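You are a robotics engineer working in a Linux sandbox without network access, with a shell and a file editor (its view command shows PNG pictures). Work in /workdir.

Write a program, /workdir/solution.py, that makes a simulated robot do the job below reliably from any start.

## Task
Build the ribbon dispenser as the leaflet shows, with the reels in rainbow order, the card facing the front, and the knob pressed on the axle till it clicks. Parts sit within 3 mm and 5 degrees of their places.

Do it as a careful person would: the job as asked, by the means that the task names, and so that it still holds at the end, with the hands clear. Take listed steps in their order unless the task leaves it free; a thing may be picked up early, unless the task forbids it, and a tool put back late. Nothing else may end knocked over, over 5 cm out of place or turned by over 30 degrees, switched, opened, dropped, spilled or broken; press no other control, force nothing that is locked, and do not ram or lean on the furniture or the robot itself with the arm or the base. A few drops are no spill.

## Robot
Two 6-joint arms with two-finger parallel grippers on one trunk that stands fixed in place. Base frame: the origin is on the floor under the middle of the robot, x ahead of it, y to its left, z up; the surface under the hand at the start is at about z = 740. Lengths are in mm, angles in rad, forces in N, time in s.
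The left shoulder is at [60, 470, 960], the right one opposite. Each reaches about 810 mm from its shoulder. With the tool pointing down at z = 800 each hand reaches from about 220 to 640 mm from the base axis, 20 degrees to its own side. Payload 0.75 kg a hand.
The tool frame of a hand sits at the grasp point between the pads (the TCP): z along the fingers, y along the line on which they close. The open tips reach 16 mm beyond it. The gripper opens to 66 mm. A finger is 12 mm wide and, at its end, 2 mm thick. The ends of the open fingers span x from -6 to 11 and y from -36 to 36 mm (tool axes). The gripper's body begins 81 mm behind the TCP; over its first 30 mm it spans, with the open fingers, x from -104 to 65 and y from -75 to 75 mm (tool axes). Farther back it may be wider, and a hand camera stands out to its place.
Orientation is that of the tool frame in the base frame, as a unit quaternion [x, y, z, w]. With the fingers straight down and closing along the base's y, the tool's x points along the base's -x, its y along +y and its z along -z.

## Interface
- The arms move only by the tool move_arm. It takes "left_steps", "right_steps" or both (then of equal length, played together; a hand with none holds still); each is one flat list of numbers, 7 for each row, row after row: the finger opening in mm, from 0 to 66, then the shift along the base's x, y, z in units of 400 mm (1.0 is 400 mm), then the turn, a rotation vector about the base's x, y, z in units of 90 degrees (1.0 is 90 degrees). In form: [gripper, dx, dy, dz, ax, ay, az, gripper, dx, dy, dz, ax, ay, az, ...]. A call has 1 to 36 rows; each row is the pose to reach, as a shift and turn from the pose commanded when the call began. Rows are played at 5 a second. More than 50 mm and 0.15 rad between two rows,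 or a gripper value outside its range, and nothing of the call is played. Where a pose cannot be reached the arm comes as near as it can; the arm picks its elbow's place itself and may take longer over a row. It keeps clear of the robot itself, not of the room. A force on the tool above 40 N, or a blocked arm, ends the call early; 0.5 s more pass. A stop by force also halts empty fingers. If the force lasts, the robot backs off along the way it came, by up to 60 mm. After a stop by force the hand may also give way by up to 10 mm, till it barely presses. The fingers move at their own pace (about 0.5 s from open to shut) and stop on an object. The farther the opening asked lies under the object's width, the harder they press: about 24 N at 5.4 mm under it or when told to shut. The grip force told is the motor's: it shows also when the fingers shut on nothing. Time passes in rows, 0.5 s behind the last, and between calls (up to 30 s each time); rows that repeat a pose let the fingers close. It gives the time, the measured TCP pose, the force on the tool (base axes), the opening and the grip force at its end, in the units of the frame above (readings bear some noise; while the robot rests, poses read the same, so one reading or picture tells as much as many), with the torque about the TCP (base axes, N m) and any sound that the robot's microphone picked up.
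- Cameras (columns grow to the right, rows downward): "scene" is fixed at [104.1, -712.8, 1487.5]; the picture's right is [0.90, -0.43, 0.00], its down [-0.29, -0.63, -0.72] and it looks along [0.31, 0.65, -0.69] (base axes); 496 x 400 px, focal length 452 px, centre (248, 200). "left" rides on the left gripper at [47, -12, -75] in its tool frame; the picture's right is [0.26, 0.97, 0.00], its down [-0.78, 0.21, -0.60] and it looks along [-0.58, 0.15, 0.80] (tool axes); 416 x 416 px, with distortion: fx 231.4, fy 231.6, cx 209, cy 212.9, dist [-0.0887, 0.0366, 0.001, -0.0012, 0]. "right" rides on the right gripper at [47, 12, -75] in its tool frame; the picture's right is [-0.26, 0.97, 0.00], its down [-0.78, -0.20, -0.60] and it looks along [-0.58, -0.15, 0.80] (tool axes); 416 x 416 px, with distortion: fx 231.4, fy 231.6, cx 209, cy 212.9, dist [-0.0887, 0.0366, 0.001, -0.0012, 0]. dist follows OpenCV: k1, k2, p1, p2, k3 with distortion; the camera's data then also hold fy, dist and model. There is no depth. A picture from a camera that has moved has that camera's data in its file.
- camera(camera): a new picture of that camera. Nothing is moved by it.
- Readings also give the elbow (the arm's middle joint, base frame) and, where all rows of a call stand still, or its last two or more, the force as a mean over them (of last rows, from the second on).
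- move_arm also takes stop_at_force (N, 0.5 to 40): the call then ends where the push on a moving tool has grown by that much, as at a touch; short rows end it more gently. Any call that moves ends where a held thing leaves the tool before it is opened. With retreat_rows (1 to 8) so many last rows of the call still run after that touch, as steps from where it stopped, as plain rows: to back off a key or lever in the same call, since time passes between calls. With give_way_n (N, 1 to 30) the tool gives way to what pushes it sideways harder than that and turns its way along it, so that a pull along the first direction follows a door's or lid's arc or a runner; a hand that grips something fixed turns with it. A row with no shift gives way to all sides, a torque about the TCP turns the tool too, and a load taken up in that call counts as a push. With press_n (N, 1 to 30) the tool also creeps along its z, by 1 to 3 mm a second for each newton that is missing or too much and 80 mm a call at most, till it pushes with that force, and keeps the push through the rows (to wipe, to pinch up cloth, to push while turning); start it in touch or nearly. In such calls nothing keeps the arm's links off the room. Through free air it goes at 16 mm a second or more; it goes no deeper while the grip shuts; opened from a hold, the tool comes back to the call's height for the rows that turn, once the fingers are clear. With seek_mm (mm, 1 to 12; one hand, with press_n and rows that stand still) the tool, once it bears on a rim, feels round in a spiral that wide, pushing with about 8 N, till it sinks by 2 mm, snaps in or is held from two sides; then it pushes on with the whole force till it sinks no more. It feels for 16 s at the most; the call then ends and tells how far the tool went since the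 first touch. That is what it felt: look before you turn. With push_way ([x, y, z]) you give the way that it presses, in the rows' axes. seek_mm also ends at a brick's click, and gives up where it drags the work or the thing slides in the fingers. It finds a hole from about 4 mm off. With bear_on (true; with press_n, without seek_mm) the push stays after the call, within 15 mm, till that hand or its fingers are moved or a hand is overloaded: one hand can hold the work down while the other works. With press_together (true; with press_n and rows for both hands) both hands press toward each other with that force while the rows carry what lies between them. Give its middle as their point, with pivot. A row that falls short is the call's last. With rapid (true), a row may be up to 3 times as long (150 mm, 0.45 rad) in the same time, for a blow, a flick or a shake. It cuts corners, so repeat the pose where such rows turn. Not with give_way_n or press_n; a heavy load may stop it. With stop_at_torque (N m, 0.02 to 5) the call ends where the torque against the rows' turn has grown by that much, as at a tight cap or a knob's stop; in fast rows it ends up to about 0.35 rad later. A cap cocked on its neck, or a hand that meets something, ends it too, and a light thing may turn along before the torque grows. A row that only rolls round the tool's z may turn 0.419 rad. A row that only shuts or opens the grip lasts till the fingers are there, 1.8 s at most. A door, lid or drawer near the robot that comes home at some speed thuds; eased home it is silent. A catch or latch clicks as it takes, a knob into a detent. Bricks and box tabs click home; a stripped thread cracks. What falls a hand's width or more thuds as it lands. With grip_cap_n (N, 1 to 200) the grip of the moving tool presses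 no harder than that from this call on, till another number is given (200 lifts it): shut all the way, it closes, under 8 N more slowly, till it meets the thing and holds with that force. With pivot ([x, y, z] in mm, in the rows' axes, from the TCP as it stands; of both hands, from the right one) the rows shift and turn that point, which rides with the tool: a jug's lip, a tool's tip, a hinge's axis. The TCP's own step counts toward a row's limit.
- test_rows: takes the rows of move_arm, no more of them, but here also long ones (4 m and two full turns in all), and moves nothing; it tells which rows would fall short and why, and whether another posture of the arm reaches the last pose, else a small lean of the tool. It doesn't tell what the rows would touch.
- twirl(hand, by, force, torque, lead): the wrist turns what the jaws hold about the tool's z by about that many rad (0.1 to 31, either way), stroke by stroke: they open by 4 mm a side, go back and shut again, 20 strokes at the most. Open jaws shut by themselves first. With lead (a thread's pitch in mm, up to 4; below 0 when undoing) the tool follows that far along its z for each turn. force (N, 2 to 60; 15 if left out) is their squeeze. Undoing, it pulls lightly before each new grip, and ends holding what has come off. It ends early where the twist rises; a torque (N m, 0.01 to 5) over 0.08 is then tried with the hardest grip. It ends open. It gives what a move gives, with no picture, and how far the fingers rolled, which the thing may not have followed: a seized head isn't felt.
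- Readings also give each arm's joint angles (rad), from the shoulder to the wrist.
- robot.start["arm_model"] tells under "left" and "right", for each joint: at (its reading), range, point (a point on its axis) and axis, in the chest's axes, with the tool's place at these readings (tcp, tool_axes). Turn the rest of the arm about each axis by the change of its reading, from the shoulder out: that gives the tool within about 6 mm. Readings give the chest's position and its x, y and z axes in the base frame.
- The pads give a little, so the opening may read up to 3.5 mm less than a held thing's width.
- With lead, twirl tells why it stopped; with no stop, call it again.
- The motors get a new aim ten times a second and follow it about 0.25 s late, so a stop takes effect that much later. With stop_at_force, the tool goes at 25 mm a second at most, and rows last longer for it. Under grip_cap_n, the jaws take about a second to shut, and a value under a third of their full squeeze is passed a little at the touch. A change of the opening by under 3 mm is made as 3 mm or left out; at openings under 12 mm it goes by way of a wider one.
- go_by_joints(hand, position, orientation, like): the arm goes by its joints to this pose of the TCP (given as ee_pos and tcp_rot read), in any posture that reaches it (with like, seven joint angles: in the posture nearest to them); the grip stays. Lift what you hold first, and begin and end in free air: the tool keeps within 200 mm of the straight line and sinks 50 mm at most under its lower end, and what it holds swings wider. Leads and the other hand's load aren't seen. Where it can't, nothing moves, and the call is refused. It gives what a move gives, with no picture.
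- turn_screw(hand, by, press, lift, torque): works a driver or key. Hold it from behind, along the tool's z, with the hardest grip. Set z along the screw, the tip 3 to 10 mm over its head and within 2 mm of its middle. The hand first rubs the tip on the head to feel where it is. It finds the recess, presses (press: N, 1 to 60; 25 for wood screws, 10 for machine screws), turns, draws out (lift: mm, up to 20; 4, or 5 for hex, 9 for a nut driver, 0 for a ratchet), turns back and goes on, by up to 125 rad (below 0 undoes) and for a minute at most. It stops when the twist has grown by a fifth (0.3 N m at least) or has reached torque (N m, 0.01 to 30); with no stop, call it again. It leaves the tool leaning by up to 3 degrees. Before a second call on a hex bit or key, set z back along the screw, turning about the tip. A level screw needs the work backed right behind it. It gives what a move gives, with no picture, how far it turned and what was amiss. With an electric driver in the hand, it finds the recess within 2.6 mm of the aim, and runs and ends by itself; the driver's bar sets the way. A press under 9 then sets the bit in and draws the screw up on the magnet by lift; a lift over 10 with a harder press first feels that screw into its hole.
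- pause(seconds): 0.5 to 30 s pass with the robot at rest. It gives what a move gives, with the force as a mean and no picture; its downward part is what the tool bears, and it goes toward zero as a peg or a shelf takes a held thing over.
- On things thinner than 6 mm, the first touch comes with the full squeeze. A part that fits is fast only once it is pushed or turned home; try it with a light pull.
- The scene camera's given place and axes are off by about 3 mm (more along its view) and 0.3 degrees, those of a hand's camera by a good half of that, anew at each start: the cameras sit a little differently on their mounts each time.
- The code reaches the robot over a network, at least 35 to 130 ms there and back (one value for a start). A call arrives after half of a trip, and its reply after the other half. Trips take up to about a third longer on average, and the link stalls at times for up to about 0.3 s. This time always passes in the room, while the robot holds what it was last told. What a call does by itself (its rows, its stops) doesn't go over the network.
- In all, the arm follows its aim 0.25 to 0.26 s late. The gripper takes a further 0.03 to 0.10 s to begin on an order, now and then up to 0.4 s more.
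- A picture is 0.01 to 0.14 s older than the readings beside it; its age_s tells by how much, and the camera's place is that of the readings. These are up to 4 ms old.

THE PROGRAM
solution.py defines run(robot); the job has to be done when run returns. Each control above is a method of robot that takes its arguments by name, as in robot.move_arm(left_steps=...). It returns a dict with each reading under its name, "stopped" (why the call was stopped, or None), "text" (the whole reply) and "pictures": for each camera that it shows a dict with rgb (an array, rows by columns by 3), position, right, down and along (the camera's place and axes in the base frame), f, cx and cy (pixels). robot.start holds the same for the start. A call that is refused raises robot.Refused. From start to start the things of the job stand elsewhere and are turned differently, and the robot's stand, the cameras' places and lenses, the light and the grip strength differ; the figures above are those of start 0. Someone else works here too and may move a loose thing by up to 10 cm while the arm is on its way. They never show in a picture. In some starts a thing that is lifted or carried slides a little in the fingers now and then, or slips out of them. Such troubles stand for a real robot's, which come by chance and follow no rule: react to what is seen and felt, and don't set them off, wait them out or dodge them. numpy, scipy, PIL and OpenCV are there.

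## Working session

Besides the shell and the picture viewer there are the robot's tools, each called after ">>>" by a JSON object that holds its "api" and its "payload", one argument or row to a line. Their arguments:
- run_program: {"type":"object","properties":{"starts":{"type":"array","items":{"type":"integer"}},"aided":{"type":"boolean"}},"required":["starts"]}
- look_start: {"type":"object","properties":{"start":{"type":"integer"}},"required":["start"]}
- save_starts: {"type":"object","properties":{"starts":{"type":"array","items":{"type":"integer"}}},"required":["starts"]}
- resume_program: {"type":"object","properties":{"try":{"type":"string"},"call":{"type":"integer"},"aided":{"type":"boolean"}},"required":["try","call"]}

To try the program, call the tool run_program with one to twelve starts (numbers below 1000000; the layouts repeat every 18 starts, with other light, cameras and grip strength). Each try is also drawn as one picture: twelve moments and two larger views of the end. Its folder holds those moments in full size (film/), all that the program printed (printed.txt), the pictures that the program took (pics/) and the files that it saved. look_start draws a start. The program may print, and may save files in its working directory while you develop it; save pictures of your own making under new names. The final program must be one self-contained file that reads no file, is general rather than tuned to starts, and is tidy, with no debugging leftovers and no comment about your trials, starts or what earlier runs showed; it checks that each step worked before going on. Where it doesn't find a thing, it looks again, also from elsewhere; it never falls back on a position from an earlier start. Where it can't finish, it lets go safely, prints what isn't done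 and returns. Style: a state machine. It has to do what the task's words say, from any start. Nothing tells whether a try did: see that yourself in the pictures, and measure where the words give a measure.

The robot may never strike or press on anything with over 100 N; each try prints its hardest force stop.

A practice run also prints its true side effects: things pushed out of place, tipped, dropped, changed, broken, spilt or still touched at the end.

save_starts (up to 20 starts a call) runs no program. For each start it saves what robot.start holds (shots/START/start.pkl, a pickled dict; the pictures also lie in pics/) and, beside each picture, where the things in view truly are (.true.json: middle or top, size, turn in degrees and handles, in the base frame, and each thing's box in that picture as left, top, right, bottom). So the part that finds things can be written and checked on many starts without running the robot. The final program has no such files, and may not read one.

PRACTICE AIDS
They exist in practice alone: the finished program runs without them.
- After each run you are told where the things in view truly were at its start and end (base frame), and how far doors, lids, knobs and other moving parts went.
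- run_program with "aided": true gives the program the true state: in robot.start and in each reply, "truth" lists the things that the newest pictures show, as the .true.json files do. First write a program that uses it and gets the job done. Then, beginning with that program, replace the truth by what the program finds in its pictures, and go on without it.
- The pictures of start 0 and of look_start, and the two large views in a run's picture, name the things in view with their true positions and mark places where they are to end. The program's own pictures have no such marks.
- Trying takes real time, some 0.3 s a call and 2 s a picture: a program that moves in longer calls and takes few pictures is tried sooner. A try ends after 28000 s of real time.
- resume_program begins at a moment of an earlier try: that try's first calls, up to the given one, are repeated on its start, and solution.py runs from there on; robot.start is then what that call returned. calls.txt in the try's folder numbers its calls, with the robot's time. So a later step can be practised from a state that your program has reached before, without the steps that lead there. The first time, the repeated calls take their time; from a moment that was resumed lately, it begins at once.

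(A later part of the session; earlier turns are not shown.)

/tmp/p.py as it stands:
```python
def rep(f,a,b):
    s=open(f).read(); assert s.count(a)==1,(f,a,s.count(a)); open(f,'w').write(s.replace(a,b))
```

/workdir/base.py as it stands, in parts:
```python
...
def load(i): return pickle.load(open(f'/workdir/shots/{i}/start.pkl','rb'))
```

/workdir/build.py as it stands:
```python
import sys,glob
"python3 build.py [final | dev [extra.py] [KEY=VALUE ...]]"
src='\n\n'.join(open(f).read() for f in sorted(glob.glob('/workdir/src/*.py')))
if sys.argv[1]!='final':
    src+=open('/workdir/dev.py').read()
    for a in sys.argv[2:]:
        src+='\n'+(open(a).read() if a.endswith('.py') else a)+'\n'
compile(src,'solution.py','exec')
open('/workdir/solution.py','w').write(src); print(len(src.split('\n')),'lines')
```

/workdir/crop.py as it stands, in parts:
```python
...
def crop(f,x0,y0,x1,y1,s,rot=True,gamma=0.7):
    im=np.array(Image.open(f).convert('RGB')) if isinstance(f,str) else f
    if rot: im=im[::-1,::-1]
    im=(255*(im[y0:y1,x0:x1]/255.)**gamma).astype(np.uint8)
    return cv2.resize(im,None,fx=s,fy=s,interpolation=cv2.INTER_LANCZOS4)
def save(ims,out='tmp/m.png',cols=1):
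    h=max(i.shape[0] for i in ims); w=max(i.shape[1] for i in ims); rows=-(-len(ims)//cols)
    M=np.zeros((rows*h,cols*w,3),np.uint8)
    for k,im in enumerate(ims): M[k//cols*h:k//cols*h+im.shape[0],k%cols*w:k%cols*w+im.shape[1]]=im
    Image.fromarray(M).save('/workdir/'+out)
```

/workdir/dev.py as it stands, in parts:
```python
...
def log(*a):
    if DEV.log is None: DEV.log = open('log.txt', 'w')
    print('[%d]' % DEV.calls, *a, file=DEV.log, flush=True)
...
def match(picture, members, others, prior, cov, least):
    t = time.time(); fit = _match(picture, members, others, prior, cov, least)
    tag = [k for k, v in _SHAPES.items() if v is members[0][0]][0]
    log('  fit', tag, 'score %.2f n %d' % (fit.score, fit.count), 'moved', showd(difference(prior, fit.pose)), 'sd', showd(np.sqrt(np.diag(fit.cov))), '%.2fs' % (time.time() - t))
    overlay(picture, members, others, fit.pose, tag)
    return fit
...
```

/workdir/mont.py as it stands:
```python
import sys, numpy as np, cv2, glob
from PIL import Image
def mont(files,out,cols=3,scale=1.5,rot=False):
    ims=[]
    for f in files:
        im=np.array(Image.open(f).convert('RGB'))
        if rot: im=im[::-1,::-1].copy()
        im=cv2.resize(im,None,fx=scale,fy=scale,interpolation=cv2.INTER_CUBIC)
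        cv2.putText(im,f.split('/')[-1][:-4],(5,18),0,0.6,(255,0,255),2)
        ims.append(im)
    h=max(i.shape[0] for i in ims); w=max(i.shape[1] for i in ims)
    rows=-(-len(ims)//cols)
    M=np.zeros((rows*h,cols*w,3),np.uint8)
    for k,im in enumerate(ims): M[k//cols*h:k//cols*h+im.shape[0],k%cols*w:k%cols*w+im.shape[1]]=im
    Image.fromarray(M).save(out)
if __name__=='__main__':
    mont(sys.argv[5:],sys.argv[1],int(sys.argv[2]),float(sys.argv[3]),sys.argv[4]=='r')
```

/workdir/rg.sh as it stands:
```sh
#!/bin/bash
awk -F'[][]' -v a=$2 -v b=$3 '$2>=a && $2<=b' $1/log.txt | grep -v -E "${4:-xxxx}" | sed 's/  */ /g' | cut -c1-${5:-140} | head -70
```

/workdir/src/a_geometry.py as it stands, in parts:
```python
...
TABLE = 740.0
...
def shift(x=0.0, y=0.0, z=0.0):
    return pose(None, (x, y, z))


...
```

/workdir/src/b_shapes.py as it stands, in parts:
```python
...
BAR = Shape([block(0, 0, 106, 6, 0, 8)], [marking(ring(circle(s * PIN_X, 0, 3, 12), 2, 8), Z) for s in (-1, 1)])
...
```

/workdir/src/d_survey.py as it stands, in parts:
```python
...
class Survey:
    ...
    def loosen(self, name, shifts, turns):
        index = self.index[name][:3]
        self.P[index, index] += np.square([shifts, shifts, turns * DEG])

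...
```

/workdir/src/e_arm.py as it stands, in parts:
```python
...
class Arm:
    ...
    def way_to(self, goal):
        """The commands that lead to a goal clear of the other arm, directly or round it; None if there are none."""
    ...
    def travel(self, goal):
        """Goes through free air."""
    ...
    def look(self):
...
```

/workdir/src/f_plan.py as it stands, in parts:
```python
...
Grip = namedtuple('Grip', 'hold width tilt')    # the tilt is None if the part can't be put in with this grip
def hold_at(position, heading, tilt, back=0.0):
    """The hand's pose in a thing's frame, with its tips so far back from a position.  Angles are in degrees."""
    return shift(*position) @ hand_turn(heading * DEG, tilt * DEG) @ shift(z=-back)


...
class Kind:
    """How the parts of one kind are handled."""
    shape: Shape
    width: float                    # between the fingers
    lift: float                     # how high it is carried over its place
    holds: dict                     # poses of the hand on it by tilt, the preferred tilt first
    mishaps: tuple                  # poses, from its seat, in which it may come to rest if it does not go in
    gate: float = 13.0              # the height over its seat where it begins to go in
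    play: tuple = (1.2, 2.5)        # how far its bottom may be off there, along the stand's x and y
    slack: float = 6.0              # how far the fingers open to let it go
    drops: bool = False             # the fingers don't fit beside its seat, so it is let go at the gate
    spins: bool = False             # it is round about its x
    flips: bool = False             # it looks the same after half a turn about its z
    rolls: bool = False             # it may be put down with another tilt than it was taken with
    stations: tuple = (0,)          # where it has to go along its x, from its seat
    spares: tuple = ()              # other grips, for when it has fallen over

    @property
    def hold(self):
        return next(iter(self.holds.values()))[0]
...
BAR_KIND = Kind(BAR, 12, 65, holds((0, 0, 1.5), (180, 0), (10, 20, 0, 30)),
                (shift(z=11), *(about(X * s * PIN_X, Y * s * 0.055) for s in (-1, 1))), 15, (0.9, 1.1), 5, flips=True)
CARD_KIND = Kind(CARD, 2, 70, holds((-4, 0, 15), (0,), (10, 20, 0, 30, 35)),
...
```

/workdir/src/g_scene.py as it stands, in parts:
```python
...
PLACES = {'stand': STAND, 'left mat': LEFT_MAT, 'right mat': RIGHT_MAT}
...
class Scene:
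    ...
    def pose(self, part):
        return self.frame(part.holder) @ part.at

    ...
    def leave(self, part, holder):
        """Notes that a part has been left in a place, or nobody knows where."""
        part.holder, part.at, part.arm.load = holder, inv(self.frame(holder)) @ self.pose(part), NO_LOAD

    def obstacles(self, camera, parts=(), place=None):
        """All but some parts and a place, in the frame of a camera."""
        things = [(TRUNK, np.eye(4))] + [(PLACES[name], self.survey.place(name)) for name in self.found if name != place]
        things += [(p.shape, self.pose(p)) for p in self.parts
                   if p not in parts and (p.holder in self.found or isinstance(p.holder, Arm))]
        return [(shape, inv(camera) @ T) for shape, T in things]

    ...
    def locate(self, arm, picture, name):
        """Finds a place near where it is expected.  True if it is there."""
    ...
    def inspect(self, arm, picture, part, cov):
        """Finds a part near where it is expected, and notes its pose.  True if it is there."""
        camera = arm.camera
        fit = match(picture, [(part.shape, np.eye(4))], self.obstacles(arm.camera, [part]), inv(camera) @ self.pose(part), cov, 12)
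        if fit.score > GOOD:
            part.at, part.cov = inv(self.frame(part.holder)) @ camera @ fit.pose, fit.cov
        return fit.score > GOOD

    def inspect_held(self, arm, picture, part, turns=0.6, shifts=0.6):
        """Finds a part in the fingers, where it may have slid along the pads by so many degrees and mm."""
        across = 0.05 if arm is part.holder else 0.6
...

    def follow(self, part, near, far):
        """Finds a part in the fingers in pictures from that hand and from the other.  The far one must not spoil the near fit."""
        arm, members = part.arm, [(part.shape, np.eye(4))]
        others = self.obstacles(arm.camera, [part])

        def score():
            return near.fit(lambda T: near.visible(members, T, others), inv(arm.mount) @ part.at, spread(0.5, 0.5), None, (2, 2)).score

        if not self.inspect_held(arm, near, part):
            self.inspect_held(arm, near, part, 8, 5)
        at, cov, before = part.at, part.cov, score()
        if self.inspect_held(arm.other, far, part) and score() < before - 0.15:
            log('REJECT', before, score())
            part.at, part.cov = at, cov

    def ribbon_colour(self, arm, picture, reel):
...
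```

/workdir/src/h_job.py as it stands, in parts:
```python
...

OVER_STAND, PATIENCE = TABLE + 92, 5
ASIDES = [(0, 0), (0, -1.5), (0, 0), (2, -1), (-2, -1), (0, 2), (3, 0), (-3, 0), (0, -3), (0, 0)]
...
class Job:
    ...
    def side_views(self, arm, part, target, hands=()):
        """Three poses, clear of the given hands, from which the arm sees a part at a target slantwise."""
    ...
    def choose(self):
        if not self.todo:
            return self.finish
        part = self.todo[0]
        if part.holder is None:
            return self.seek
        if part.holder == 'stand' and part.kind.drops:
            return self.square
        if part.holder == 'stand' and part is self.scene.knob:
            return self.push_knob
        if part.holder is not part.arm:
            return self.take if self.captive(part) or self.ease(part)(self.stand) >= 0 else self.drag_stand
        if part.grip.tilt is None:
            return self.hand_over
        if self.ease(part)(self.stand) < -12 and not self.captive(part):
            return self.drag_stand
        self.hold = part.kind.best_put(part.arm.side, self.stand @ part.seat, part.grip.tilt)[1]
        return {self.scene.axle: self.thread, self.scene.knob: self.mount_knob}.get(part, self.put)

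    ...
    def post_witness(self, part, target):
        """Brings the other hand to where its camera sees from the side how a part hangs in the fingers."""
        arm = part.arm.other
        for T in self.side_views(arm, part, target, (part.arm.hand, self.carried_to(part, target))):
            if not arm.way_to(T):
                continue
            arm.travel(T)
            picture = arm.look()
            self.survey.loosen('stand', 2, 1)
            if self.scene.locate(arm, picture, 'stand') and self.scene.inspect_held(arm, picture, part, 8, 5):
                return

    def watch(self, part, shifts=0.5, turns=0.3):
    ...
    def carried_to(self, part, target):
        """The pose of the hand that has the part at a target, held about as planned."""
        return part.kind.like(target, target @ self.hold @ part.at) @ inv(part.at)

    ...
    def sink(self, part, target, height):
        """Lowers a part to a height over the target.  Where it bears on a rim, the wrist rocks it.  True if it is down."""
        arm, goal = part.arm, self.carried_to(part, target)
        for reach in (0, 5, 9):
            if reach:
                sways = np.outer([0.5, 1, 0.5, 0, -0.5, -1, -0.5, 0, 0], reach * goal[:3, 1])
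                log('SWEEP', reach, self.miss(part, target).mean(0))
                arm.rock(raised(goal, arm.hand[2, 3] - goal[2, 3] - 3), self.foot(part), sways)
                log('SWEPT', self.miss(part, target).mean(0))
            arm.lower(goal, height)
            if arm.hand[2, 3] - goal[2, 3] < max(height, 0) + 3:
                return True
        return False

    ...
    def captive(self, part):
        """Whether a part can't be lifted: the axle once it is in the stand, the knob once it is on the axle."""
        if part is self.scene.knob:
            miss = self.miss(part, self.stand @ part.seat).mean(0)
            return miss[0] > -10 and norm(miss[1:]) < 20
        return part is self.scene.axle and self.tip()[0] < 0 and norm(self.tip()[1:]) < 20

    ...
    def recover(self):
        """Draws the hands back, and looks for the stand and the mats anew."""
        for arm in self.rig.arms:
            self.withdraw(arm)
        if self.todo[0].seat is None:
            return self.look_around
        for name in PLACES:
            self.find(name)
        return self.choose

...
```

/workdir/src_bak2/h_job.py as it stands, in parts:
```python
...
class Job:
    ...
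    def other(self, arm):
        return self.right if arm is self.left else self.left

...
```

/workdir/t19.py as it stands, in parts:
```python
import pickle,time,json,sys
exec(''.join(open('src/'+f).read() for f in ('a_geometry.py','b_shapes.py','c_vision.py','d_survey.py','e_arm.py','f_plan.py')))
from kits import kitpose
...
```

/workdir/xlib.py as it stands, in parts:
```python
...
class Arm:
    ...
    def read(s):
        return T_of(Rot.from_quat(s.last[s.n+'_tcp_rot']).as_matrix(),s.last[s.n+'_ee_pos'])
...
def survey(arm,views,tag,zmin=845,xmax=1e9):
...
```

View /workdir/tmp/m.png

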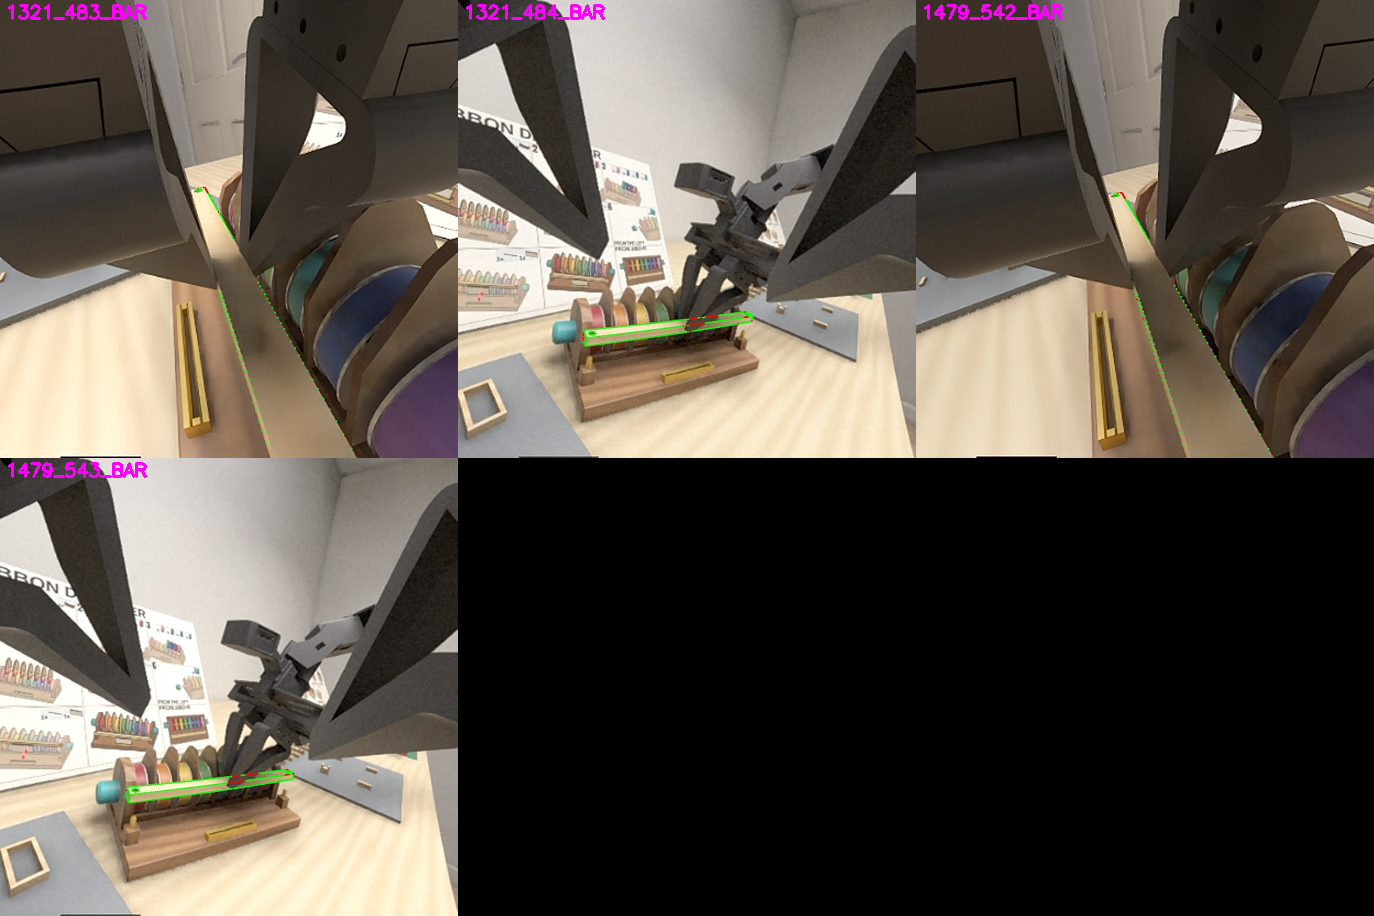

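```bash
cd /workdir && cp -r src src_bak5 && cat /tmp/p.py && python3 - <<'E'
exec(open('/tmp/p.py').read())
rep('f_plan.py', """    slack: float = 6.0              # how far the fingers open to let it go
""", """    slack: float = 6.0              # how far the fingers open to let it go
    falls: float = 3.0              # from so far over its seat it slides down by itself
""")
rep('f_plan.py', "15, (0.9, 1.1), 5, flips=True)", "15, (0.9, 1.1), 5, 6.5, flips=True)")
rep('h_job.py', "< max(height, 0) + 3:", "< max(height, 0) + part.kind.falls:")
rep('h_job.py', """        arm = part.arm.other
        for T in self.side_views(arm, part, target, (part.arm.hand, self.carried_to(part, target))):
            if not arm.way_to(T):
                continue
            arm.travel(T)
            picture = arm.look()
            self.survey.loosen('stand', 2, 1)
            if self.scene.locate(arm, picture, 'stand') and self.scene.inspect_held(arm, picture, part, 8, 5):
                return
""", """        arm, near = part.arm.other, part.arm.look()
        for T in self.side_views(arm, part, target, (part.arm.hand, self.carried_to(part, target))):
            if not arm.way_to(T):
                continue
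            arm.travel(T)
            far = arm.look()
            self.survey.loosen('stand', 2, 1)
            if self.scene.locate(arm, far, 'stand') and self.scene.follow(part, near, far, 8, 5):
                return
""")
rep('g_scene.py', '''    def follow(self, part, near, far):
        """Finds a part in the fingers in pictures from that hand and from the other.  The far one must not spoil the near fit."""
''', '''    def follow(self, part, near, far, *doubt):
        """Finds a part in the fingers in pictures from that hand and from the other.  True if the far one shows it.

        A far fit that spoils the near one does not count.
        """
''')
rep('g_scene.py', """        if self.inspect_held(arm.other, far, part) and score() < before - 0.15:
            log('REJECT', before, score())
            part.at, part.cov = at, cov
""", """        if self.inspect_held(arm.other, far, part, *doubt) and score() > before - 0.15:
            return True
        log('REJECT', before, score())
        part.at, part.cov = at, cov
        return False
""")
rep('g_scene.py', '''        """Finds a part near where it is expected, and notes its pose.  True if it is there."""
        camera = arm.camera
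        fit = match(picture, [(part.shape, np.eye(4))], self.obstacles(arm.camera, [part]), inv(camera) @ self.pose(part), cov, 12)
''', '''        """Finds a part near where it is expected, and notes its pose.  True if it is there.

        A long part's sides look the same wherever it lies along them, so it is tried at several places.
        """
        camera, others = arm.camera, self.obstacles(arm.camera, [part])
        slides = range(-48, 49, 6) if part.shape.radius > 100 and not isinstance(part.holder, Arm) else [0]
        fits = {x: match(picture, [(part.shape, np.eye(4))], others, inv(camera) @ self.pose(part) @ shift(x), cov, 12) for x in slides}
        fit = fits[max(fits, key=lambda x: fits[x].score + 0.04 * (x == 0))]
''')
rep('h_job.py', """        if self.todo[0].seat is None:
            return self.look_around
        for name in PLACES:
""", """        part = self.todo[0]
        if part.seat is None:
            return self.look_around
        if self.troubles > 2 and part.holder is not part.arm and not self.captive(part):
            self.scene.leave(part, None)
        for name in PLACES:
""")
rep('h_job.py', "OVER_STAND, PATIENCE = TABLE + 92, 5", "OVER_STAND, PATIENCE = TABLE + 92, 7")
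E
ls runs/044_start51/ck | sort -n | tail -22 | tr '\n' ' '; sed -n 60,120p dev.py
```

```text
def rep(f,a,b):
    s=open(f).read(); assert s.count(a)==1,(f,a,s.count(a)); open(f,'w').write(s.replace(a,b))
1236.pkl 1240.pkl 1242.pkl 1263.pkl 1306.pkl 1320.pkl 1324.pkl 1331.pkl 1352.pkl 1382.pkl 1386.pkl 1399.pkl 1418.pkl 1432.pkl 1455.pkl 1469.pkl 1492.pkl 1504.pkl 1527.pkl 1541.pkl 1564.pkl 1579.pkl     overlay(picture, members, others, fit.pose, tag)
    return fit
_search = Scene.search
def _s(self, arm, picture, name):
    t = time.time(); ok = _search(self, arm, picture, name); T = self.survey.place(name)
    log('  search', arm.name, name, ok, np.r_[T[:3, 3], yaw_of(T) / DEG], '%.2fs' % (time.time() - t))
    parts, members = self.group(name)
    overlay(picture, members, self.obstacles(arm.camera, parts, name), inv(arm.camera) @ T, 'search' + name)
    return ok
Scene.search = _s
_hunt = Scene.hunt
def _h(self, part, shots, spot):
    global match
    t = time.time(); keep, match = match, _match
    if DEV.overlay:
        with open('hunt_%d.pkl' % DEV.calls, 'wb') as f: _P(f).dump((self, part, shots, spot))
    ok = _hunt(self, part, shots, spot); match = keep
    log('  hunt', ok, spot, '%.1fs' % (time.time() - t))
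    for camera, picture in shots: overlay(picture, [(part.shape, np.eye(4))], self.obstacles(camera, [part]), inv(camera) @ part.at, 'hunt')
    return ok
Scene.hunt = _h
Part.grip = None
_play = Rig.play
def _pl(self, paths, **o):
    r = _play(self, paths, **o); DEV.rec[-1][3]['_cmd'] = {a.name: a.command for a in self.arms}
    return r
Rig.play = _pl
_glide = Arm.glide
def _g(self, goal, *a, **k):
    h = self.hand; r = _glide(self, goal, *a, **k); rep = self.rig.reply
    log('  glide', self.name, 'by', offset(h, goal)[3:], 'err', showd(offset(goal, self.hand)), 'lead', offset(self.reading, self.command)[3:], 'F', np.array(rep[self.name + '_wrist_force']), 'w', self.width)
    return r
Arm.glide = _g
_travel = Arm.travel
def _t(self, goal, *a, **k):
    r = _travel(self, goal, *a, **k)
    log('  travel', self.name, goal[:3, 3], 'margin %d' % margin(self.side, goal), 'err', showd(offset(goal, self.hand)))
    return r
Arm.travel = _t
_grip = Arm.grip
def _gr(self, opening, *a, **k):
    h = self.hand; r = _grip(self, opening, *a, **k)
    log('  grip', self.name, opening, '->', self.width, self.rig.reply[self.name + '_finger_force'], 'hand moved', showd(offset(h, self.hand)))
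    return r
Arm.grip = _gr
_enter = Job.enter
def _e(self, state):
    self.dev_state = state.__name__; checkpoint(self, state.__name__ + ' ' + (self.todo[0].name if getattr(self, 'todo', None) else ''))
    if STOP and STOP(self, state.__name__): log('STOP'); return None
    return _enter(self, state)
Job.enter = _e
def run(robot):
    DEV.t0 = time.time(); DEV.robot = robot = Spy(robot)
    try:
        if isinstance(RESUME, list):
            globals()['RESUME'] = min(RESUME, key=lambda p: abs([float(l.split('t=')[1].split()[0]) for l in open(p.split('/ck/')[0] + '/log.txt') if l.startswith('[%s] =====' % os.path.basename(p)[:-4])][0] - robot.start.get('t', 0)))
        if RESUME:
            DEV.calls = int(os.path.basename(RESUME)[:-4])
            job = _U(open(RESUME, 'rb')).load(); state = getattr(job, FIRST or job.dev_state)
        else:
            job = Job(robot); state = job.look_aroundTraceback (most recent call last):
  File "<stdin>", line 2, in <module>
  File "<string>", line 2, in rep
FileNotFoundError: [Errno 2] No such file or directory: 'f_plan.py'
```

```bash
cd /workdir/src && python3 - <<'E'
exec(open('/tmp/p.py').read())
rep('f_plan.py', """    slack: float = 6.0              # how far the fingers open to let it go
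""", """    slack: float = 6.0              # how far the fingers open to let it go
    falls: float = 3.0              # from so far over its seat it slides down by itself
""")
rep('f_plan.py', "15, (0.9, 1.1), 5, flips=True)", "15, (0.9, 1.1), 5, 6.5, flips=True)")
rep('h_job.py', "< max(height, 0) + 3:", "< max(height, 0) + part.kind.falls:")
rep('h_job.py', """        arm = part.arm.other
        for T in self.side_views(arm, part, target, (part.arm.hand, self.carried_to(part, target))):
            if not arm.way_to(T):
                continue
            arm.travel(T)
            picture = arm.look()
            self.survey.loosen('stand', 2, 1)
            if self.scene.locate(arm, picture, 'stand') and self.scene.inspect_held(arm, picture, part, 8, 5):
                return
""", """        arm, near = part.arm.other, part.arm.look()
        for T in self.side_views(arm, part, target, (part.arm.hand, self.carried_to(part, target))):
            if not arm.way_to(T):
                continue
            arm.travel(T)
            far = arm.look()
            self.survey.loosen('stand', 2, 1)
            if self.scene.locate(arm, far, 'stand') and self.scene.follow(part, near, far, 8, 5):
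                return
""")
rep('g_scene.py', '''    def follow(self, part, near, far):
        """Finds a part in the fingers in pictures from that hand and from the other.  The far one must not spoil the near fit."""
''', '''    def follow(self, part, near, far, *doubt):
        """Finds a part in the fingers in pictures from that hand and from the other.  True if the far one shows it.

        A far fit that spoils the near one does not count.
        """
''')
rep('g_scene.py', """        if self.inspect_held(arm.other, far, part) and score() < before - 0.15:
            log('REJECT', before, score())
            part.at, part.cov = at, cov
""", """        if self.inspect_held(arm.other, far, part, *doubt) and score() > before - 0.15:
            return True
        log('REJECT', doubt, '%.2f %.2f' % (before, score()))
        part.at, part.cov = at, cov
        return False
""")
rep('g_scene.py', '''        """Finds a part near where it is expected, and notes its pose.  True if it is there."""
        camera = arm.camera
        fit = match(picture, [(part.shape, np.eye(4))], self.obstacles(arm.camera, [part]), inv(camera) @ self.pose(part), cov, 12)
''', '''        """Finds a part near where it is expected, and notes its pose.  True if it is there.

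        A long part's sides look the same wherever it lies along them, so it is tried at several places.
        """
        camera, others = arm.camera, self.obstacles(arm.camera, [part])
        slides = range(-48, 49, 6) if part.shape.radius > 100 and not isinstance(part.holder, Arm) else [0]
        fits = {x: match(picture, [(part.shape, np.eye(4))], others, inv(camera) @ self.pose(part) @ shift(x), cov, 12) for x in slides}
        fit = fits[max(fits, key=lambda x: fits[x].score + 0.04 * (x == 0))]
''')
rep('h_job.py', """        if self.todo[0].seat is None:
            return self.look_around
        for name in PLACES:
""", """        part = self.todo[0]
        if part.seat is None:
            return self.look_around
        if self.troubles > 2 and part.holder is not part.arm and not self.captive(part):
            self.scene.leave(part, None)
        for name in PLACES:
""")
rep('h_job.py', "OVER_STAND, PATIENCE = TABLE + 92, 5", "OVER_STAND, PATIENCE = TABLE + 92, 7")
E
cd /workdir; cat src/d_survey.py | sed -n 20,72p; python3 build.py dev "STOP=lambda j,s: len(j.todo)<2 or j.troubles>4" "RESUME='/workdir/runs/044_start51/ck/1331.pkl'"
```

```text
    def reset(self, index, values, sigmas):
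        self.x[index] = values
        self.P[index] = self.P[:, index] = 0
        self.P[index, index] = np.square(sigmas)

    def put(self, name, T, shifts, turns):
        """Assumes a place to be near T, within so many mm and degrees."""
        self.reset(self.index[name][:3], [T[0, 3], T[1, 3], yaw_of(T)], [shifts, shifts, turns * DEG])

    def loosen(self, name, shifts, turns):
        index = self.index[name][:3]
        self.P[index, index] += np.square([shifts, shifts, turns * DEG])

    def place(self, name, x=None):
        values = (self.x if x is None else x)[self.index[name]]
        return flat_pose(*values[:3], HEIGHTS[name] + values[3])

    def hand(self, arm, reading, x=None):
        """Where the finger tips truly are when the TCP reads so."""
        e = (self.x if x is None else x)[self.index[arm.name]]
        return forward(arm.side, inverse(arm.side, reading)[0] + e[:6]) @ TCP_TO_TIPS @ motion(e[6:12] + e[12:])

    def reading(self, arm, hand):
        e = self.x[self.index[arm.name]]
        return forward(arm.side, inverse(arm.side, hand @ inv(TCP_TO_TIPS @ motion(e[6:12] + e[12:])))[0] - e[:6])

    def new_picture(self, arm):
        self.reset(self.index[arm.name][12:], 0, PASSING)

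    def predict(self, arm, name, x):
        """A place's pose in the frame of the arm's camera, and its derivative by the state."""
        def seen(state):
            return inv(self.hand(arm, arm.reading, state) @ arm.mount) @ self.place(name, state)
        T, J = seen(x), np.zeros((6, len(x)))
        for k in np.r_[self.index[arm.name], self.index[name]]:
            J[:, k] = difference(T, seen(x + 1e-4 * (np.arange(len(x)) == k))) * 1e4
        return T, J

    def expect(self, arm, name):
        T, J = self.predict(arm, name, self.x)
        return T, J @ self.P @ J.T

    def absorb(self, arm, name, prior, cov, fit):
        """Takes in what a fit has added to its prior."""
        information = inv(fit.cov) - inv(cov)
        pull, x = inv(cov) @ difference(prior, fit.pose), self.x
        for _ in range(2):
            T, J = self.predict(arm, name, x)
            gain = self.P @ J.T @ inv(np.eye(6) + information @ J @ self.P @ J.T)
            x = self.x + gain @ (pull + information @ (difference(T, fit.pose) + J @ (x - self.x)))
        P = self.P - gain @ information @ J @ self.P
        self.x, self.P = x, (P + P.T) / 2
2179 lines
```

>>> {"api": "resume_program", "payload": {
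  "try": "044_start51",
  "call": 1331
}}

```text
start 51: the program ran to its end; ended at 1857 s after 187 calls; force stops 0; side effects: none; picture: runs/047_start51/film.png
truly, at the start (base frame, mm): ribbon stand middle [512.0, -53.0, 776.0], turned -11.0 degrees; ribbon reel middle [628.0, 270.0, 772.0], turned -178.0 degrees; ribbon reel middle [535.0, 207.0, 772.0], turned -178.0 degrees; ribbon reel middle [632.0, 150.0, 772.0], turned -178.0 degrees; ribbon reel middle [532.0, 327.0, 772.0], turned -178.0 degrees; ribbon reel middle [537.0, 147.0, 772.0], turned -178.0 degrees; ribbon reel middle [630.0, 210.0, 772.0], turned -178.0 degrees; ribbon reel middle [533.0, 267.0, 772.0], turned -178.0 degrees; ribbon reel middle [627.0, 330.0, 772.0], turned -178.0 degrees; plywood divider middle [640.0, -202.0, 782.0], turned -7.0 degrees; plywood divider middle [636.0, -239.0, 782.0], turned -7.0 degrees; plywood divider middle [632.0, -277.0, 782.0], turned -7.0 degrees; plywood divider middle [627.0, -315.0, 782.0], turned -7.0 degrees; plywood divider middle [623.0, -353.0, 782.0], turned -7.0 degrees; plywood divider middle [619.0, -390.0, 782.0], turned -7.0 degrees; plywood divider middle [614.0, -428.0, 782.0], turned -7.0 degrees
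truly, at the end (base frame, mm): ribbon stand middle [471.0, 48.0, 776.0], turned -97.0 degrees; ribbon reel middle [502.0, 132.0, 781.0], turned 174.0 degrees; ribbon reel middle [498.0, 107.0, 781.0], turned 173.0 degrees; ribbon reel middle [496.0, 82.0, 781.0], turned 173.0 degrees; ribbon reel middle [493.0, 57.0, 781.0], turned 174.0 degrees; ribbon reel middle [490.0, 33.0, 781.0], turned 173.0 degrees; ribbon reel middle [487.0, 8.0, 780.0], turned 173.0 degrees; ribbon reel middle [485.0, -17.0, 781.0], turned 173.0 degrees; ribbon reel middle [482.0, -42.0, 781.0], turned 174.0 degrees; plywood divider middle [500.0, 120.0, 790.0], turned -7.0 degrees; plywood divider middle [498.0, 95.0, 790.0], turned -7.0 degrees; plywood divider middle [495.0, 70.0, 790.0], turned -7.0 degrees; plywood divider middle [493.0, 45.0, 790.0], turned -7.0 degrees; plywood divider middle [490.0, 23.0, 791.0], turned -7.0 degrees; plywood divider middle [487.0, -4.0, 790.0], turned -7.0 degrees; plywood divider middle [484.0, -29.0, 790.0], turned -7.0 degrees
Trouble: the guide bar does not sit right.
Trouble: the guide bar was missed.
Trouble: the guide bar is not where it was.
Trouble: no hand gets at the guide bar.
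Trouble: no hand gets at the guide bar.
calls 1518 sim 1857 s, real 157 s
```

```bash
cd /workdir && ./rg.sh runs/047_start51 1331 1470 "glide|STAND|travel|=====|fit BAR score 0.[0-8]" 130 | head -70
```

```text
[1336] fit RIGHT_MAT score 0.69 n 338 moved [-0.5 1.9 -0.4] r[-0.1 -0. -0. ] sd [0.5 0.2 0.4] r[0.1 0.1 0.1] 0.21s
[1339] fit RIGHT_MAT score 0.76 n 301 moved [ 0.3 0. -0.2] r[-0. -0.1 0.1] sd [0.5 0.1 0.4] r[0.1 0.1 0.1] 0.14s
[1339] fit BAR score 0.91 n 151 moved [ 0.2 -0.1 0.9] r[ 0.2 -0.4 -0. ] sd [1.4 0.2 0.6] r[1.5 0.5 0.1] 0.02s
[1339] fit BAR score 0.90 n 151 moved [-0.3 -0.1 1.5] r[0.1 0.6 0.1] sd [1.4 0.2 0.6] r[1.5 0.5 0.1] 0.02s
[1339] fit BAR score 0.91 n 142 moved [-0. -0.1 1.1] r[0.2 0.2 0. ] sd [1.5 0.2 0.7] r[1.5 1. 0.1] 0.02s
[1339] fit BAR score 0.91 n 139 moved [-0. -0.1 1.1] r[0.2 0.3 0. ] sd [1.5 0.2 0.7] r[1.5 1. 0.1] 0.02s
[1339] fit BAR score 0.91 n 136 moved [-0. -0.1 1.1] r[0.2 0.4 0. ] sd [1.5 0.2 0.7] r[1.5 1. 0.1] 0.02s
[1339] fit BAR score 0.91 n 133 moved [-0. -0.1 1.1] r[0.2 0.4 0.1] sd [1.5 0.2 0.7] r[1.5 1. 0.1] 0.02s
[1339] fit BAR score 0.90 n 130 moved [-0. -0.1 1. ] r[0.2 0.4 0.1] sd [1.5 0.2 0.8] r[1.5 1. 0.1] 0.02s
[1347] grip right 0 -> 10.9 31.8 hand moved [-0.3 -0.1 -0.5] r[ 0. 0.2 -0.3]
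[1372] fit BAR score 0.90 n 98 moved [-0. -0. -0.] r[-0. 0. -0.] sd [0.7 0.1 0.4] r[0.3 0.4 0.1] 0.02s
[1376] GATE guide bar [ 1.2 -1.2 13.3]
[1377] GATE guide bar [ 0.7 -0.8 13.5]
[1381] DOWN guide bar [-2.2 0.6 6.1]
[1382] grip right 15.9 -> 15.7 0.1 hand moved [-1.2 1.2 0.2] r[0. 0. 0.]
[1387] SEATED guide bar left [[42 38 42 37]]
[1392] SEATED guide bar right [[48 51 47 43]]
[1395] SEATED guide bar right [[30 45 37 25]]
[1398] SEATED guide bar right [[28 43 41 43]]
[1398] TROUBLE the guide bar does not sit right
[1410] fit LEFT_MAT score 0.93 n 541 moved [0.5 0.8 0.1] r[-0. -0. -0.1] sd [0.3 0.2 0.3] r[0.1 0.1 0.1] 0.04s
[1415] fit RIGHT_MAT score 0.97 n 430 moved [ 0.4 -3.5 -0.2] r[-0. -0. -0.2] sd [0.3 0.3 0.4] r[0.1 0.1 0.1] 0.03s
[1432] grip right 0 -> 0.0 25.2 hand moved [1.8 0.6 2.2] r[ 0.6 0.1 -0.1]
[1432] TROUBLE the guide bar was missed
[1435] grip right 6.0 -> 5.9 0.0 hand moved [-0.6 0.3 -0.7] r[0. 0. 0.]
[1448] fit LEFT_MAT score 0.94 n 541 moved [-0.4 -0.6 -0.1] r[-0. 0. -0.1] sd [0.3 0.2 0.3] r[0.1 0.1 0.2] 0.04s
[1453] fit RIGHT_MAT score 0.96 n 425 moved [-0.3 0.2 0. ] r[-0. -0. 0.] sd [0.3 0.3 0.4] r[0.1 0.1 0.1] 0.03s
[1458] TROUBLE the guide bar is not where it was
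[1461] grip right 66.0 -> 66.1 0.0 hand moved [-0. 0.2 0.1] r[ 0. 0. -0.]
```

```bash
cd /workdir && ./rg.sh runs/047_start51 1336 1339 "glide|MAT|travel|=====" 60 | cut -c1-52 | paste - - ; python3 - <<'E'
from PIL import Image
import glob
f=sorted(glob.glob('/workdir/runs/047_start51/ov/1339_*BAR*'))
ims=[Image.open(f[k]).crop((320,370,460,510)).resize((280,280)) for k in (2,3,4,5,6,8,10,11,12,13)]
M=Image.new('RGB',(1400,560))
for k,i in enumerate(ims): M.paste(i,(k%5*280,k//5*280))
M.save('/workdir/tmp/m.png')
E
```

```text
[1336] fit BAR score 0.79 n 135 moved [-0. 0.2 0.1] 	[1336] fit BAR score 0.82 n 132 moved [-0. 0.2 0.1] 
[1336] fit BAR score 0.83 n 131 moved [ 0.3 0.3 -0.4	[1336] fit BAR score 0.84 n 130 moved [-0.1 0.2 0.3]
[1336] fit BAR score 0.89 n 129 moved [-0.2 0.1 0.4]	[1336] fit BAR score 0.87 n 127 moved [-0.2 0.1 0.4]
[1336] fit BAR score 0.86 n 125 moved [-0.1 0.1 0.4]	[1336] fit BAR score 0.88 n 122 moved [0. 0.1 0.2] r
[1336] fit BAR score 0.88 n 120 moved [-0. 0.1 0.3] 	[1336] fit BAR score 0.88 n 117 moved [0. 0.1 0.3] r
[1336] fit BAR score 0.87 n 115 moved [0. 0.1 0.3] r	[1336] fit BAR score 0.87 n 112 moved [0. 0.1 0.3] r
[1336] fit BAR score 0.86 n 109 moved [-0. 0.1 0.3] 	[1336] fit BAR score 0.81 n 110 moved [-0. 0. 0.4] r
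[1336] fit BAR score 0.80 n 107 moved [0. 0. 0.3] r[	[1336] fit BAR score 0.79 n 102 moved [-0. 0. 0.4] r
[1336] fit BAR score 0.78 n 98 moved [-0.1 0. 0.3] r	[1339] fit BAR score 0.83 n 158 moved [-0.2 -0.1 1.3
[1339] fit BAR score 0.83 n 157 moved [-0.3 -0.1 1.5	[1339] fit BAR score 0.84 n 154 moved [-0. -0.1 1.1]
[1339] fit BAR score 0.87 n 154 moved [ 0.2 -0.1 0.8	[1339] fit BAR score 0.91 n 151 moved [ 0.2 -0.1 0.9
[1339] fit BAR score 0.90 n 151 moved [-0.3 -0.1 1.5	[1339] fit BAR score 0.89 n 148 moved [-0.3 -0.1 1.4
[1339] fit BAR score 0.89 n 144 moved [-0. -0.1 1.1]	[1339] fit BAR score 0.91 n 142 moved [-0. -0.1 1.1]
[1339] fit BAR score 0.91 n 139 moved [-0. -0.1 1.1]	[1339] fit BAR score 0.91 n 136 moved [-0. -0.1 1.1]
[1339] fit BAR score 0.91 n 133 moved [-0. -0.1 1.1]	[1339] fit BAR score 0.90 n 130 moved [-0. -0.1 1. ]
[1339] fit BAR score 0.89 n 127 moved [-0. -0.1 1. ]	[1339] fit BAR score 0.86 n 126 moved [-0. -0.1 0.9]
[1339] fit BAR score 0.86 n 122 moved [-0. -0.1 0.9]	[1339] fit BAR score 0.85 n 118 moved [-0. -0. 0.8] 
```

View /workdir/tmp/m.png

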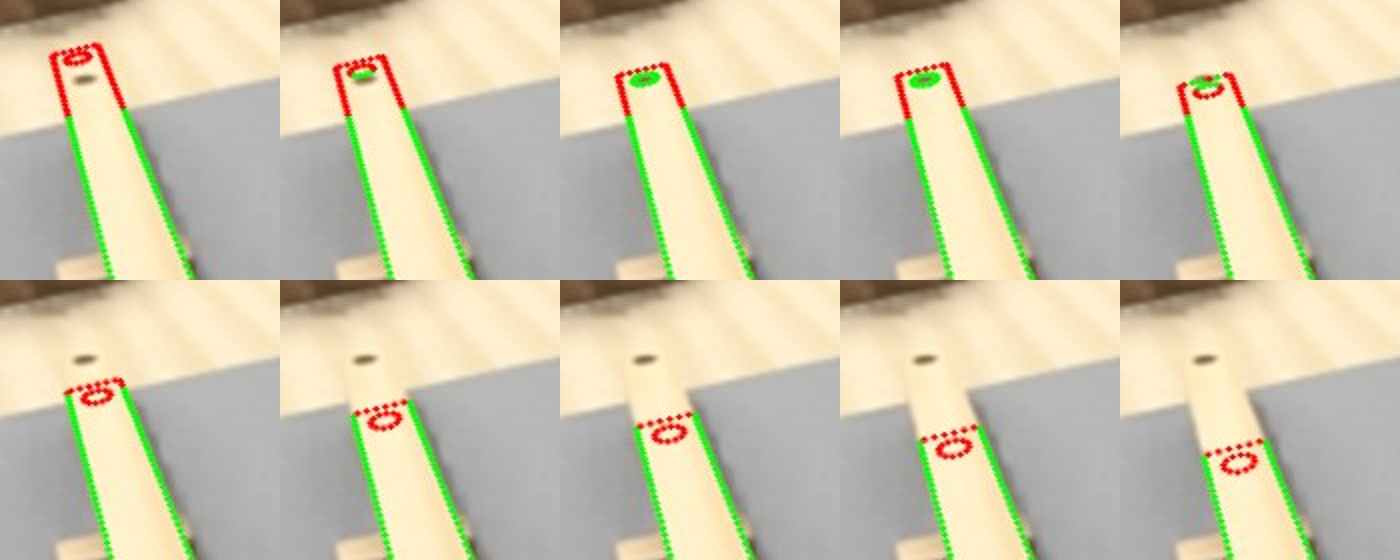

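```bash
cd /workdir/src && python3 - <<'E'
exec(open('/tmp/p.py').read())
rep('g_scene.py', '''        A long part's sides look the same wherever it lies along them, so it is tried at several places.
        """
        camera, others = arm.camera, self.obstacles(arm.camera, [part])
        slides = range(-48, 49, 6) if part.shape.radius > 100 and not isinstance(part.holder, Arm) else [0]
        fits = {x: match(picture, [(part.shape, np.eye(4))], others, inv(camera) @ self.pose(part) @ shift(x), cov, 12) for x in slides}
        fit = fits[max(fits, key=lambda x: fits[x].score + 0.04 * (x == 0))]
''', '''        The bar's sides look the same wherever it lies along them, so in doubt it is tried at several places.
        """
        camera, others = arm.camera, self.obstacles(arm.camera, [part])
        fit = max((match(picture, [(part.shape, np.eye(4))], others, inv(camera) @ self.pose(part) @ shift(x), cov, 12)
                   for x in (range(-48, 49, 8) if part is self.bar and cov[3, 3] > 4 else [0])),
                  key=lambda fit: fit.count * (fit.score - 0.3))
''')
rep('f_plan.py', "15, (0.9, 1.1), 5, 6.5, flips=True)", """15, (0.9, 1.1), 5, 6.5, flips=True,
                spares=tuple(Grip(hold_at((x, 0, 5.5), heading, tilt), 12, tilt)
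                             for x in range(-50, 51, 25) for heading in (0, 180) for tilt in (0, 10, 20, 30)))""")
E
cd /workdir; ./rg.sh runs/047_start51 1418 1518 "glide|STAND|MAT|travel|=====|fit BAR" 130 | head; P=runs/047_start51/ov; ls $P | grep hunt; python3 mont.py tmp/m.png 3 0.55 n $(ls $P/*hunt* | head -3);  python3 build.py dev "STOP=lambda j,s: len(j.todo)<2 or j.troubles>4" "RESUME='/workdir/runs/044_start51/ck/1331.pkl'"
```

```text
[1432] grip right 0 -> 0.0 25.2 hand moved [1.8 0.6 2.2] r[ 0.6 0.1 -0.1]
[1432] TROUBLE the guide bar was missed
[1435] grip right 6.0 -> 5.9 0.0 hand moved [-0.6 0.3 -0.7] r[0. 0. 0.]
[1458] TROUBLE the guide bar is not where it was
[1461] grip right 66.0 -> 66.1 0.0 hand moved [-0. 0.2 0.1] r[ 0. 0. -0.]
[1490] hunt True [447.3 81.6 760. ] 10.7s
[1490] FOUND [448. 79.1 761.2] r[69. 53.9 61.3]
[1490] TROUBLE no hand gets at the guide bar
[1518] hunt True [451.8 78.1 760. ] 14.8s
[1518] FOUND [455.4 76.9 761.8] r[-80.3 -63.1 56.1]
1490_129_hunt.jpg
1490_130_hunt.jpg
1490_131_hunt.jpg
1518_144_hunt.jpg
1518_145_hunt.jpg
1518_146_hunt.jpg
2181 lines
```

View /workdir/tmp/m.png

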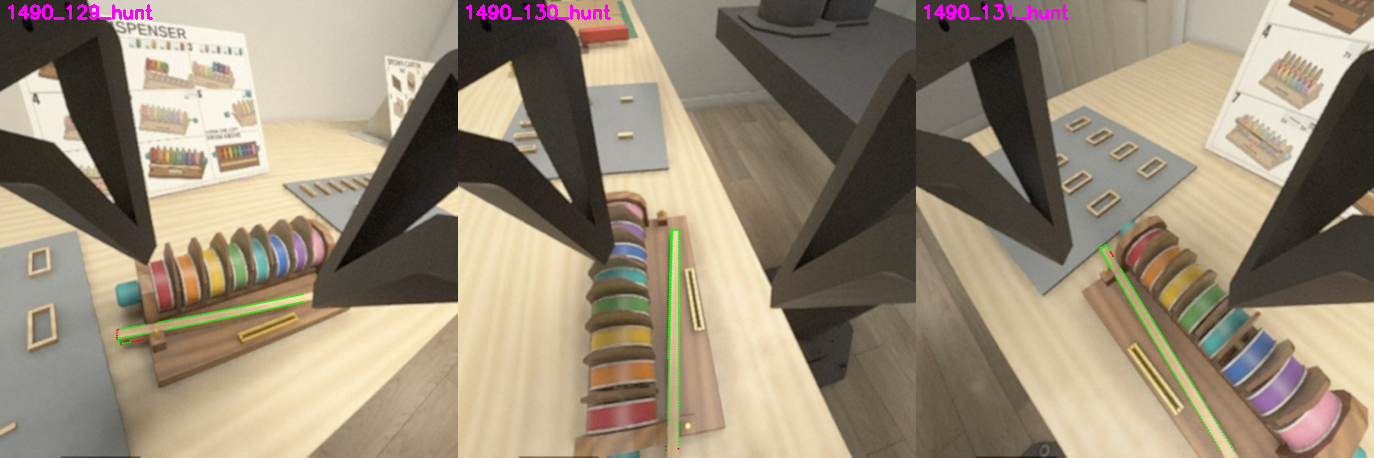

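>>> {"api": "resume_program", "payload": {
  "try": "044_start51",
  "call": 1331
}}

```text
start 51: the program ran to its end; ended at 1663 s after 66 calls; force stops 0; side effects: none; picture: runs/048_start51/film.png
truly, at the start (base frame, mm): ribbon stand middle [512.0, -53.0, 776.0], turned -11.0 degrees; ribbon reel middle [628.0, 270.0, 772.0], turned -178.0 degrees; ribbon reel middle [535.0, 207.0, 772.0], turned -178.0 degrees; ribbon reel middle [632.0, 150.0, 772.0], turned -178.0 degrees; ribbon reel middle [532.0, 327.0, 772.0], turned -178.0 degrees; ribbon reel middle [537.0, 147.0, 772.0], turned -178.0 degrees; ribbon reel middle [630.0, 210.0, 772.0], turned -178.0 degrees; ribbon reel middle [533.0, 267.0, 772.0], turned -178.0 degrees; ribbon reel middle [627.0, 330.0, 772.0], turned -178.0 degrees; plywood divider middle [640.0, -202.0, 782.0], turned -7.0 degrees; plywood divider middle [636.0, -239.0, 782.0], turned -7.0 degrees; plywood divider middle [632.0, -277.0, 782.0], turned -7.0 degrees; plywood divider middle [627.0, -315.0, 782.0], turned -7.0 degrees; plywood divider middle [623.0, -353.0, 782.0], turned -7.0 degrees; plywood divider middle [619.0, -390.0, 782.0], turned -7.0 degrees; plywood divider middle [614.0, -428.0, 782.0], turned -7.0 degrees
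truly, at the end (base frame, mm): ribbon stand middle [471.0, 48.0, 776.0], turned -97.0 degrees; ribbon reel middle [502.0, 132.0, 780.0], turned 173.0 degrees; ribbon reel middle [499.0, 107.0, 780.0], turned 173.0 degrees; ribbon reel middle [497.0, 83.0, 780.0], turned 173.0 degrees; ribbon reel middle [494.0, 58.0, 781.0], turned 173.0 degrees; ribbon reel middle [490.0, 33.0, 781.0], turned 173.0 degrees; ribbon reel middle [486.0, 8.0, 780.0], turned 173.0 degrees; ribbon reel middle [486.0, -17.0, 780.0], turned 173.0 degrees; ribbon reel middle [483.0, -41.0, 780.0], turned 173.0 degrees; plywood divider middle [500.0, 120.0, 790.0], turned -7.0 degrees; plywood divider middle [498.0, 98.0, 791.0], turned -7.0 degrees; plywood divider middle [494.0, 71.0, 790.0], turned -7.0 degrees; plywood divider middle [492.0, 46.0, 790.0], turned -7.0 degrees; plywood divider middle [489.0, 21.0, 790.0], turned -7.0 degrees; plywood divider middle [486.0, -4.0, 790.0], turned -7.0 degrees; plywood divider middle [483.0, -29.0, 790.0], turned -7.0 degrees
calls 1397 sim 1663 s, real 52 s
```

```bash
cd /workdir && f=$(ls shots/*/pics/*left.true.json | head -1); python3 -c "
import json,sys
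d=json.load(open('$f'))
d=d if isinstance(d,list) else d.get('things',d)
for t in d[:30]:
    if 'divider' in t['name'] or 'stand' in t['name']: print(t)
" | head -3 | cut -c1-400; ls runs/048_start51; cat x5.py | head -20; sed -n 120,140p dev.py; P=runs/048_start51/ov; python3 - <<'E'
from PIL import Image
import glob
f=sorted(glob.glob('/workdir/runs/048_start51/pics/*.png'))[-3:]
print(f)
import os
print(os.listdir('/workdir/runs/048_start51/film'))
E
```

```text
{'name': 'ribbon stand', 'centre': [409.0, -47.0, 776.0], 'size': [216.0, 110.0, 72.0], 'yaw': 149.0, 'tilt': 0, 'foot_top_z': [740.0, 811.0], 'box': [6, 23, 150, 150]}
{'name': 'plywood divider', 'centre': [525.0, -212.0, 782.0], 'size': [52.0, 3.0, 70.0], 'yaw': 2.0, 'tilt': 0, 'foot_top_z': [747.0, 817.0]}
{'name': 'plywood divider', 'centre': [526.0, -250.0, 782.0], 'size': [52.0, 3.0, 70.0], 'yaw': 2.0, 'tilt': 0, 'foot_top_z': [747.0, 817.0]}
calls.txt
ck
film
film.png
log.txt
ov
pics
printed.txt
rec.pkl
solution.py
import inspect as _i
_src = open(__file__).read() if '__file__' in globals() and os.path.exists(__file__) else open('/workdir/solution.py').read()
_a = _src.index("    def press(self):"); _b = _src.index("    # ----", _a)
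exec("class _J:\n" + _src[_a:_b].replace("np.r_[8, 8:24:3, 24:35 if self.left.empty else 30]", "(np.r_[8, 8:24:3, 24:35] if self.left.empty else np.r_[8:21:3])"), globals())
Job.press = _J.press
            job = Job(robot); state = job.look_around
        DEV.job = job
        job.run(state)
        if AFTER: AFTER(job)
    except Exception:
        print(traceback.format_exc()[-400:]); log(traceback.format_exc())
    finally:
        pickle.dump(DEV.rec, open('rec.pkl', 'wb'))
        print('calls', DEV.calls, 'sim %.0f s, real %.0f s' % (DEV.t, time.time() - DEV.t0))
RESUME = FIRST = STOP = AFTER = None
Job.troubles = 0
['/workdir/runs/048_start51/pics/1457_right.png', '/workdir/runs/048_start51/pics/1460_right.png', '/workdir/runs/048_start51/pics/1463_right.png']
['04_1580s.png', '08_1663s.png', '10_1663s.png', '07_1663s.png', '06_1663s.png', '09_1663s.png', '01_1580s.png', '02_1580s.png', '11_1663s.png', '03_1580s.png', '00_1580s.png', '05_1580s.png']
```

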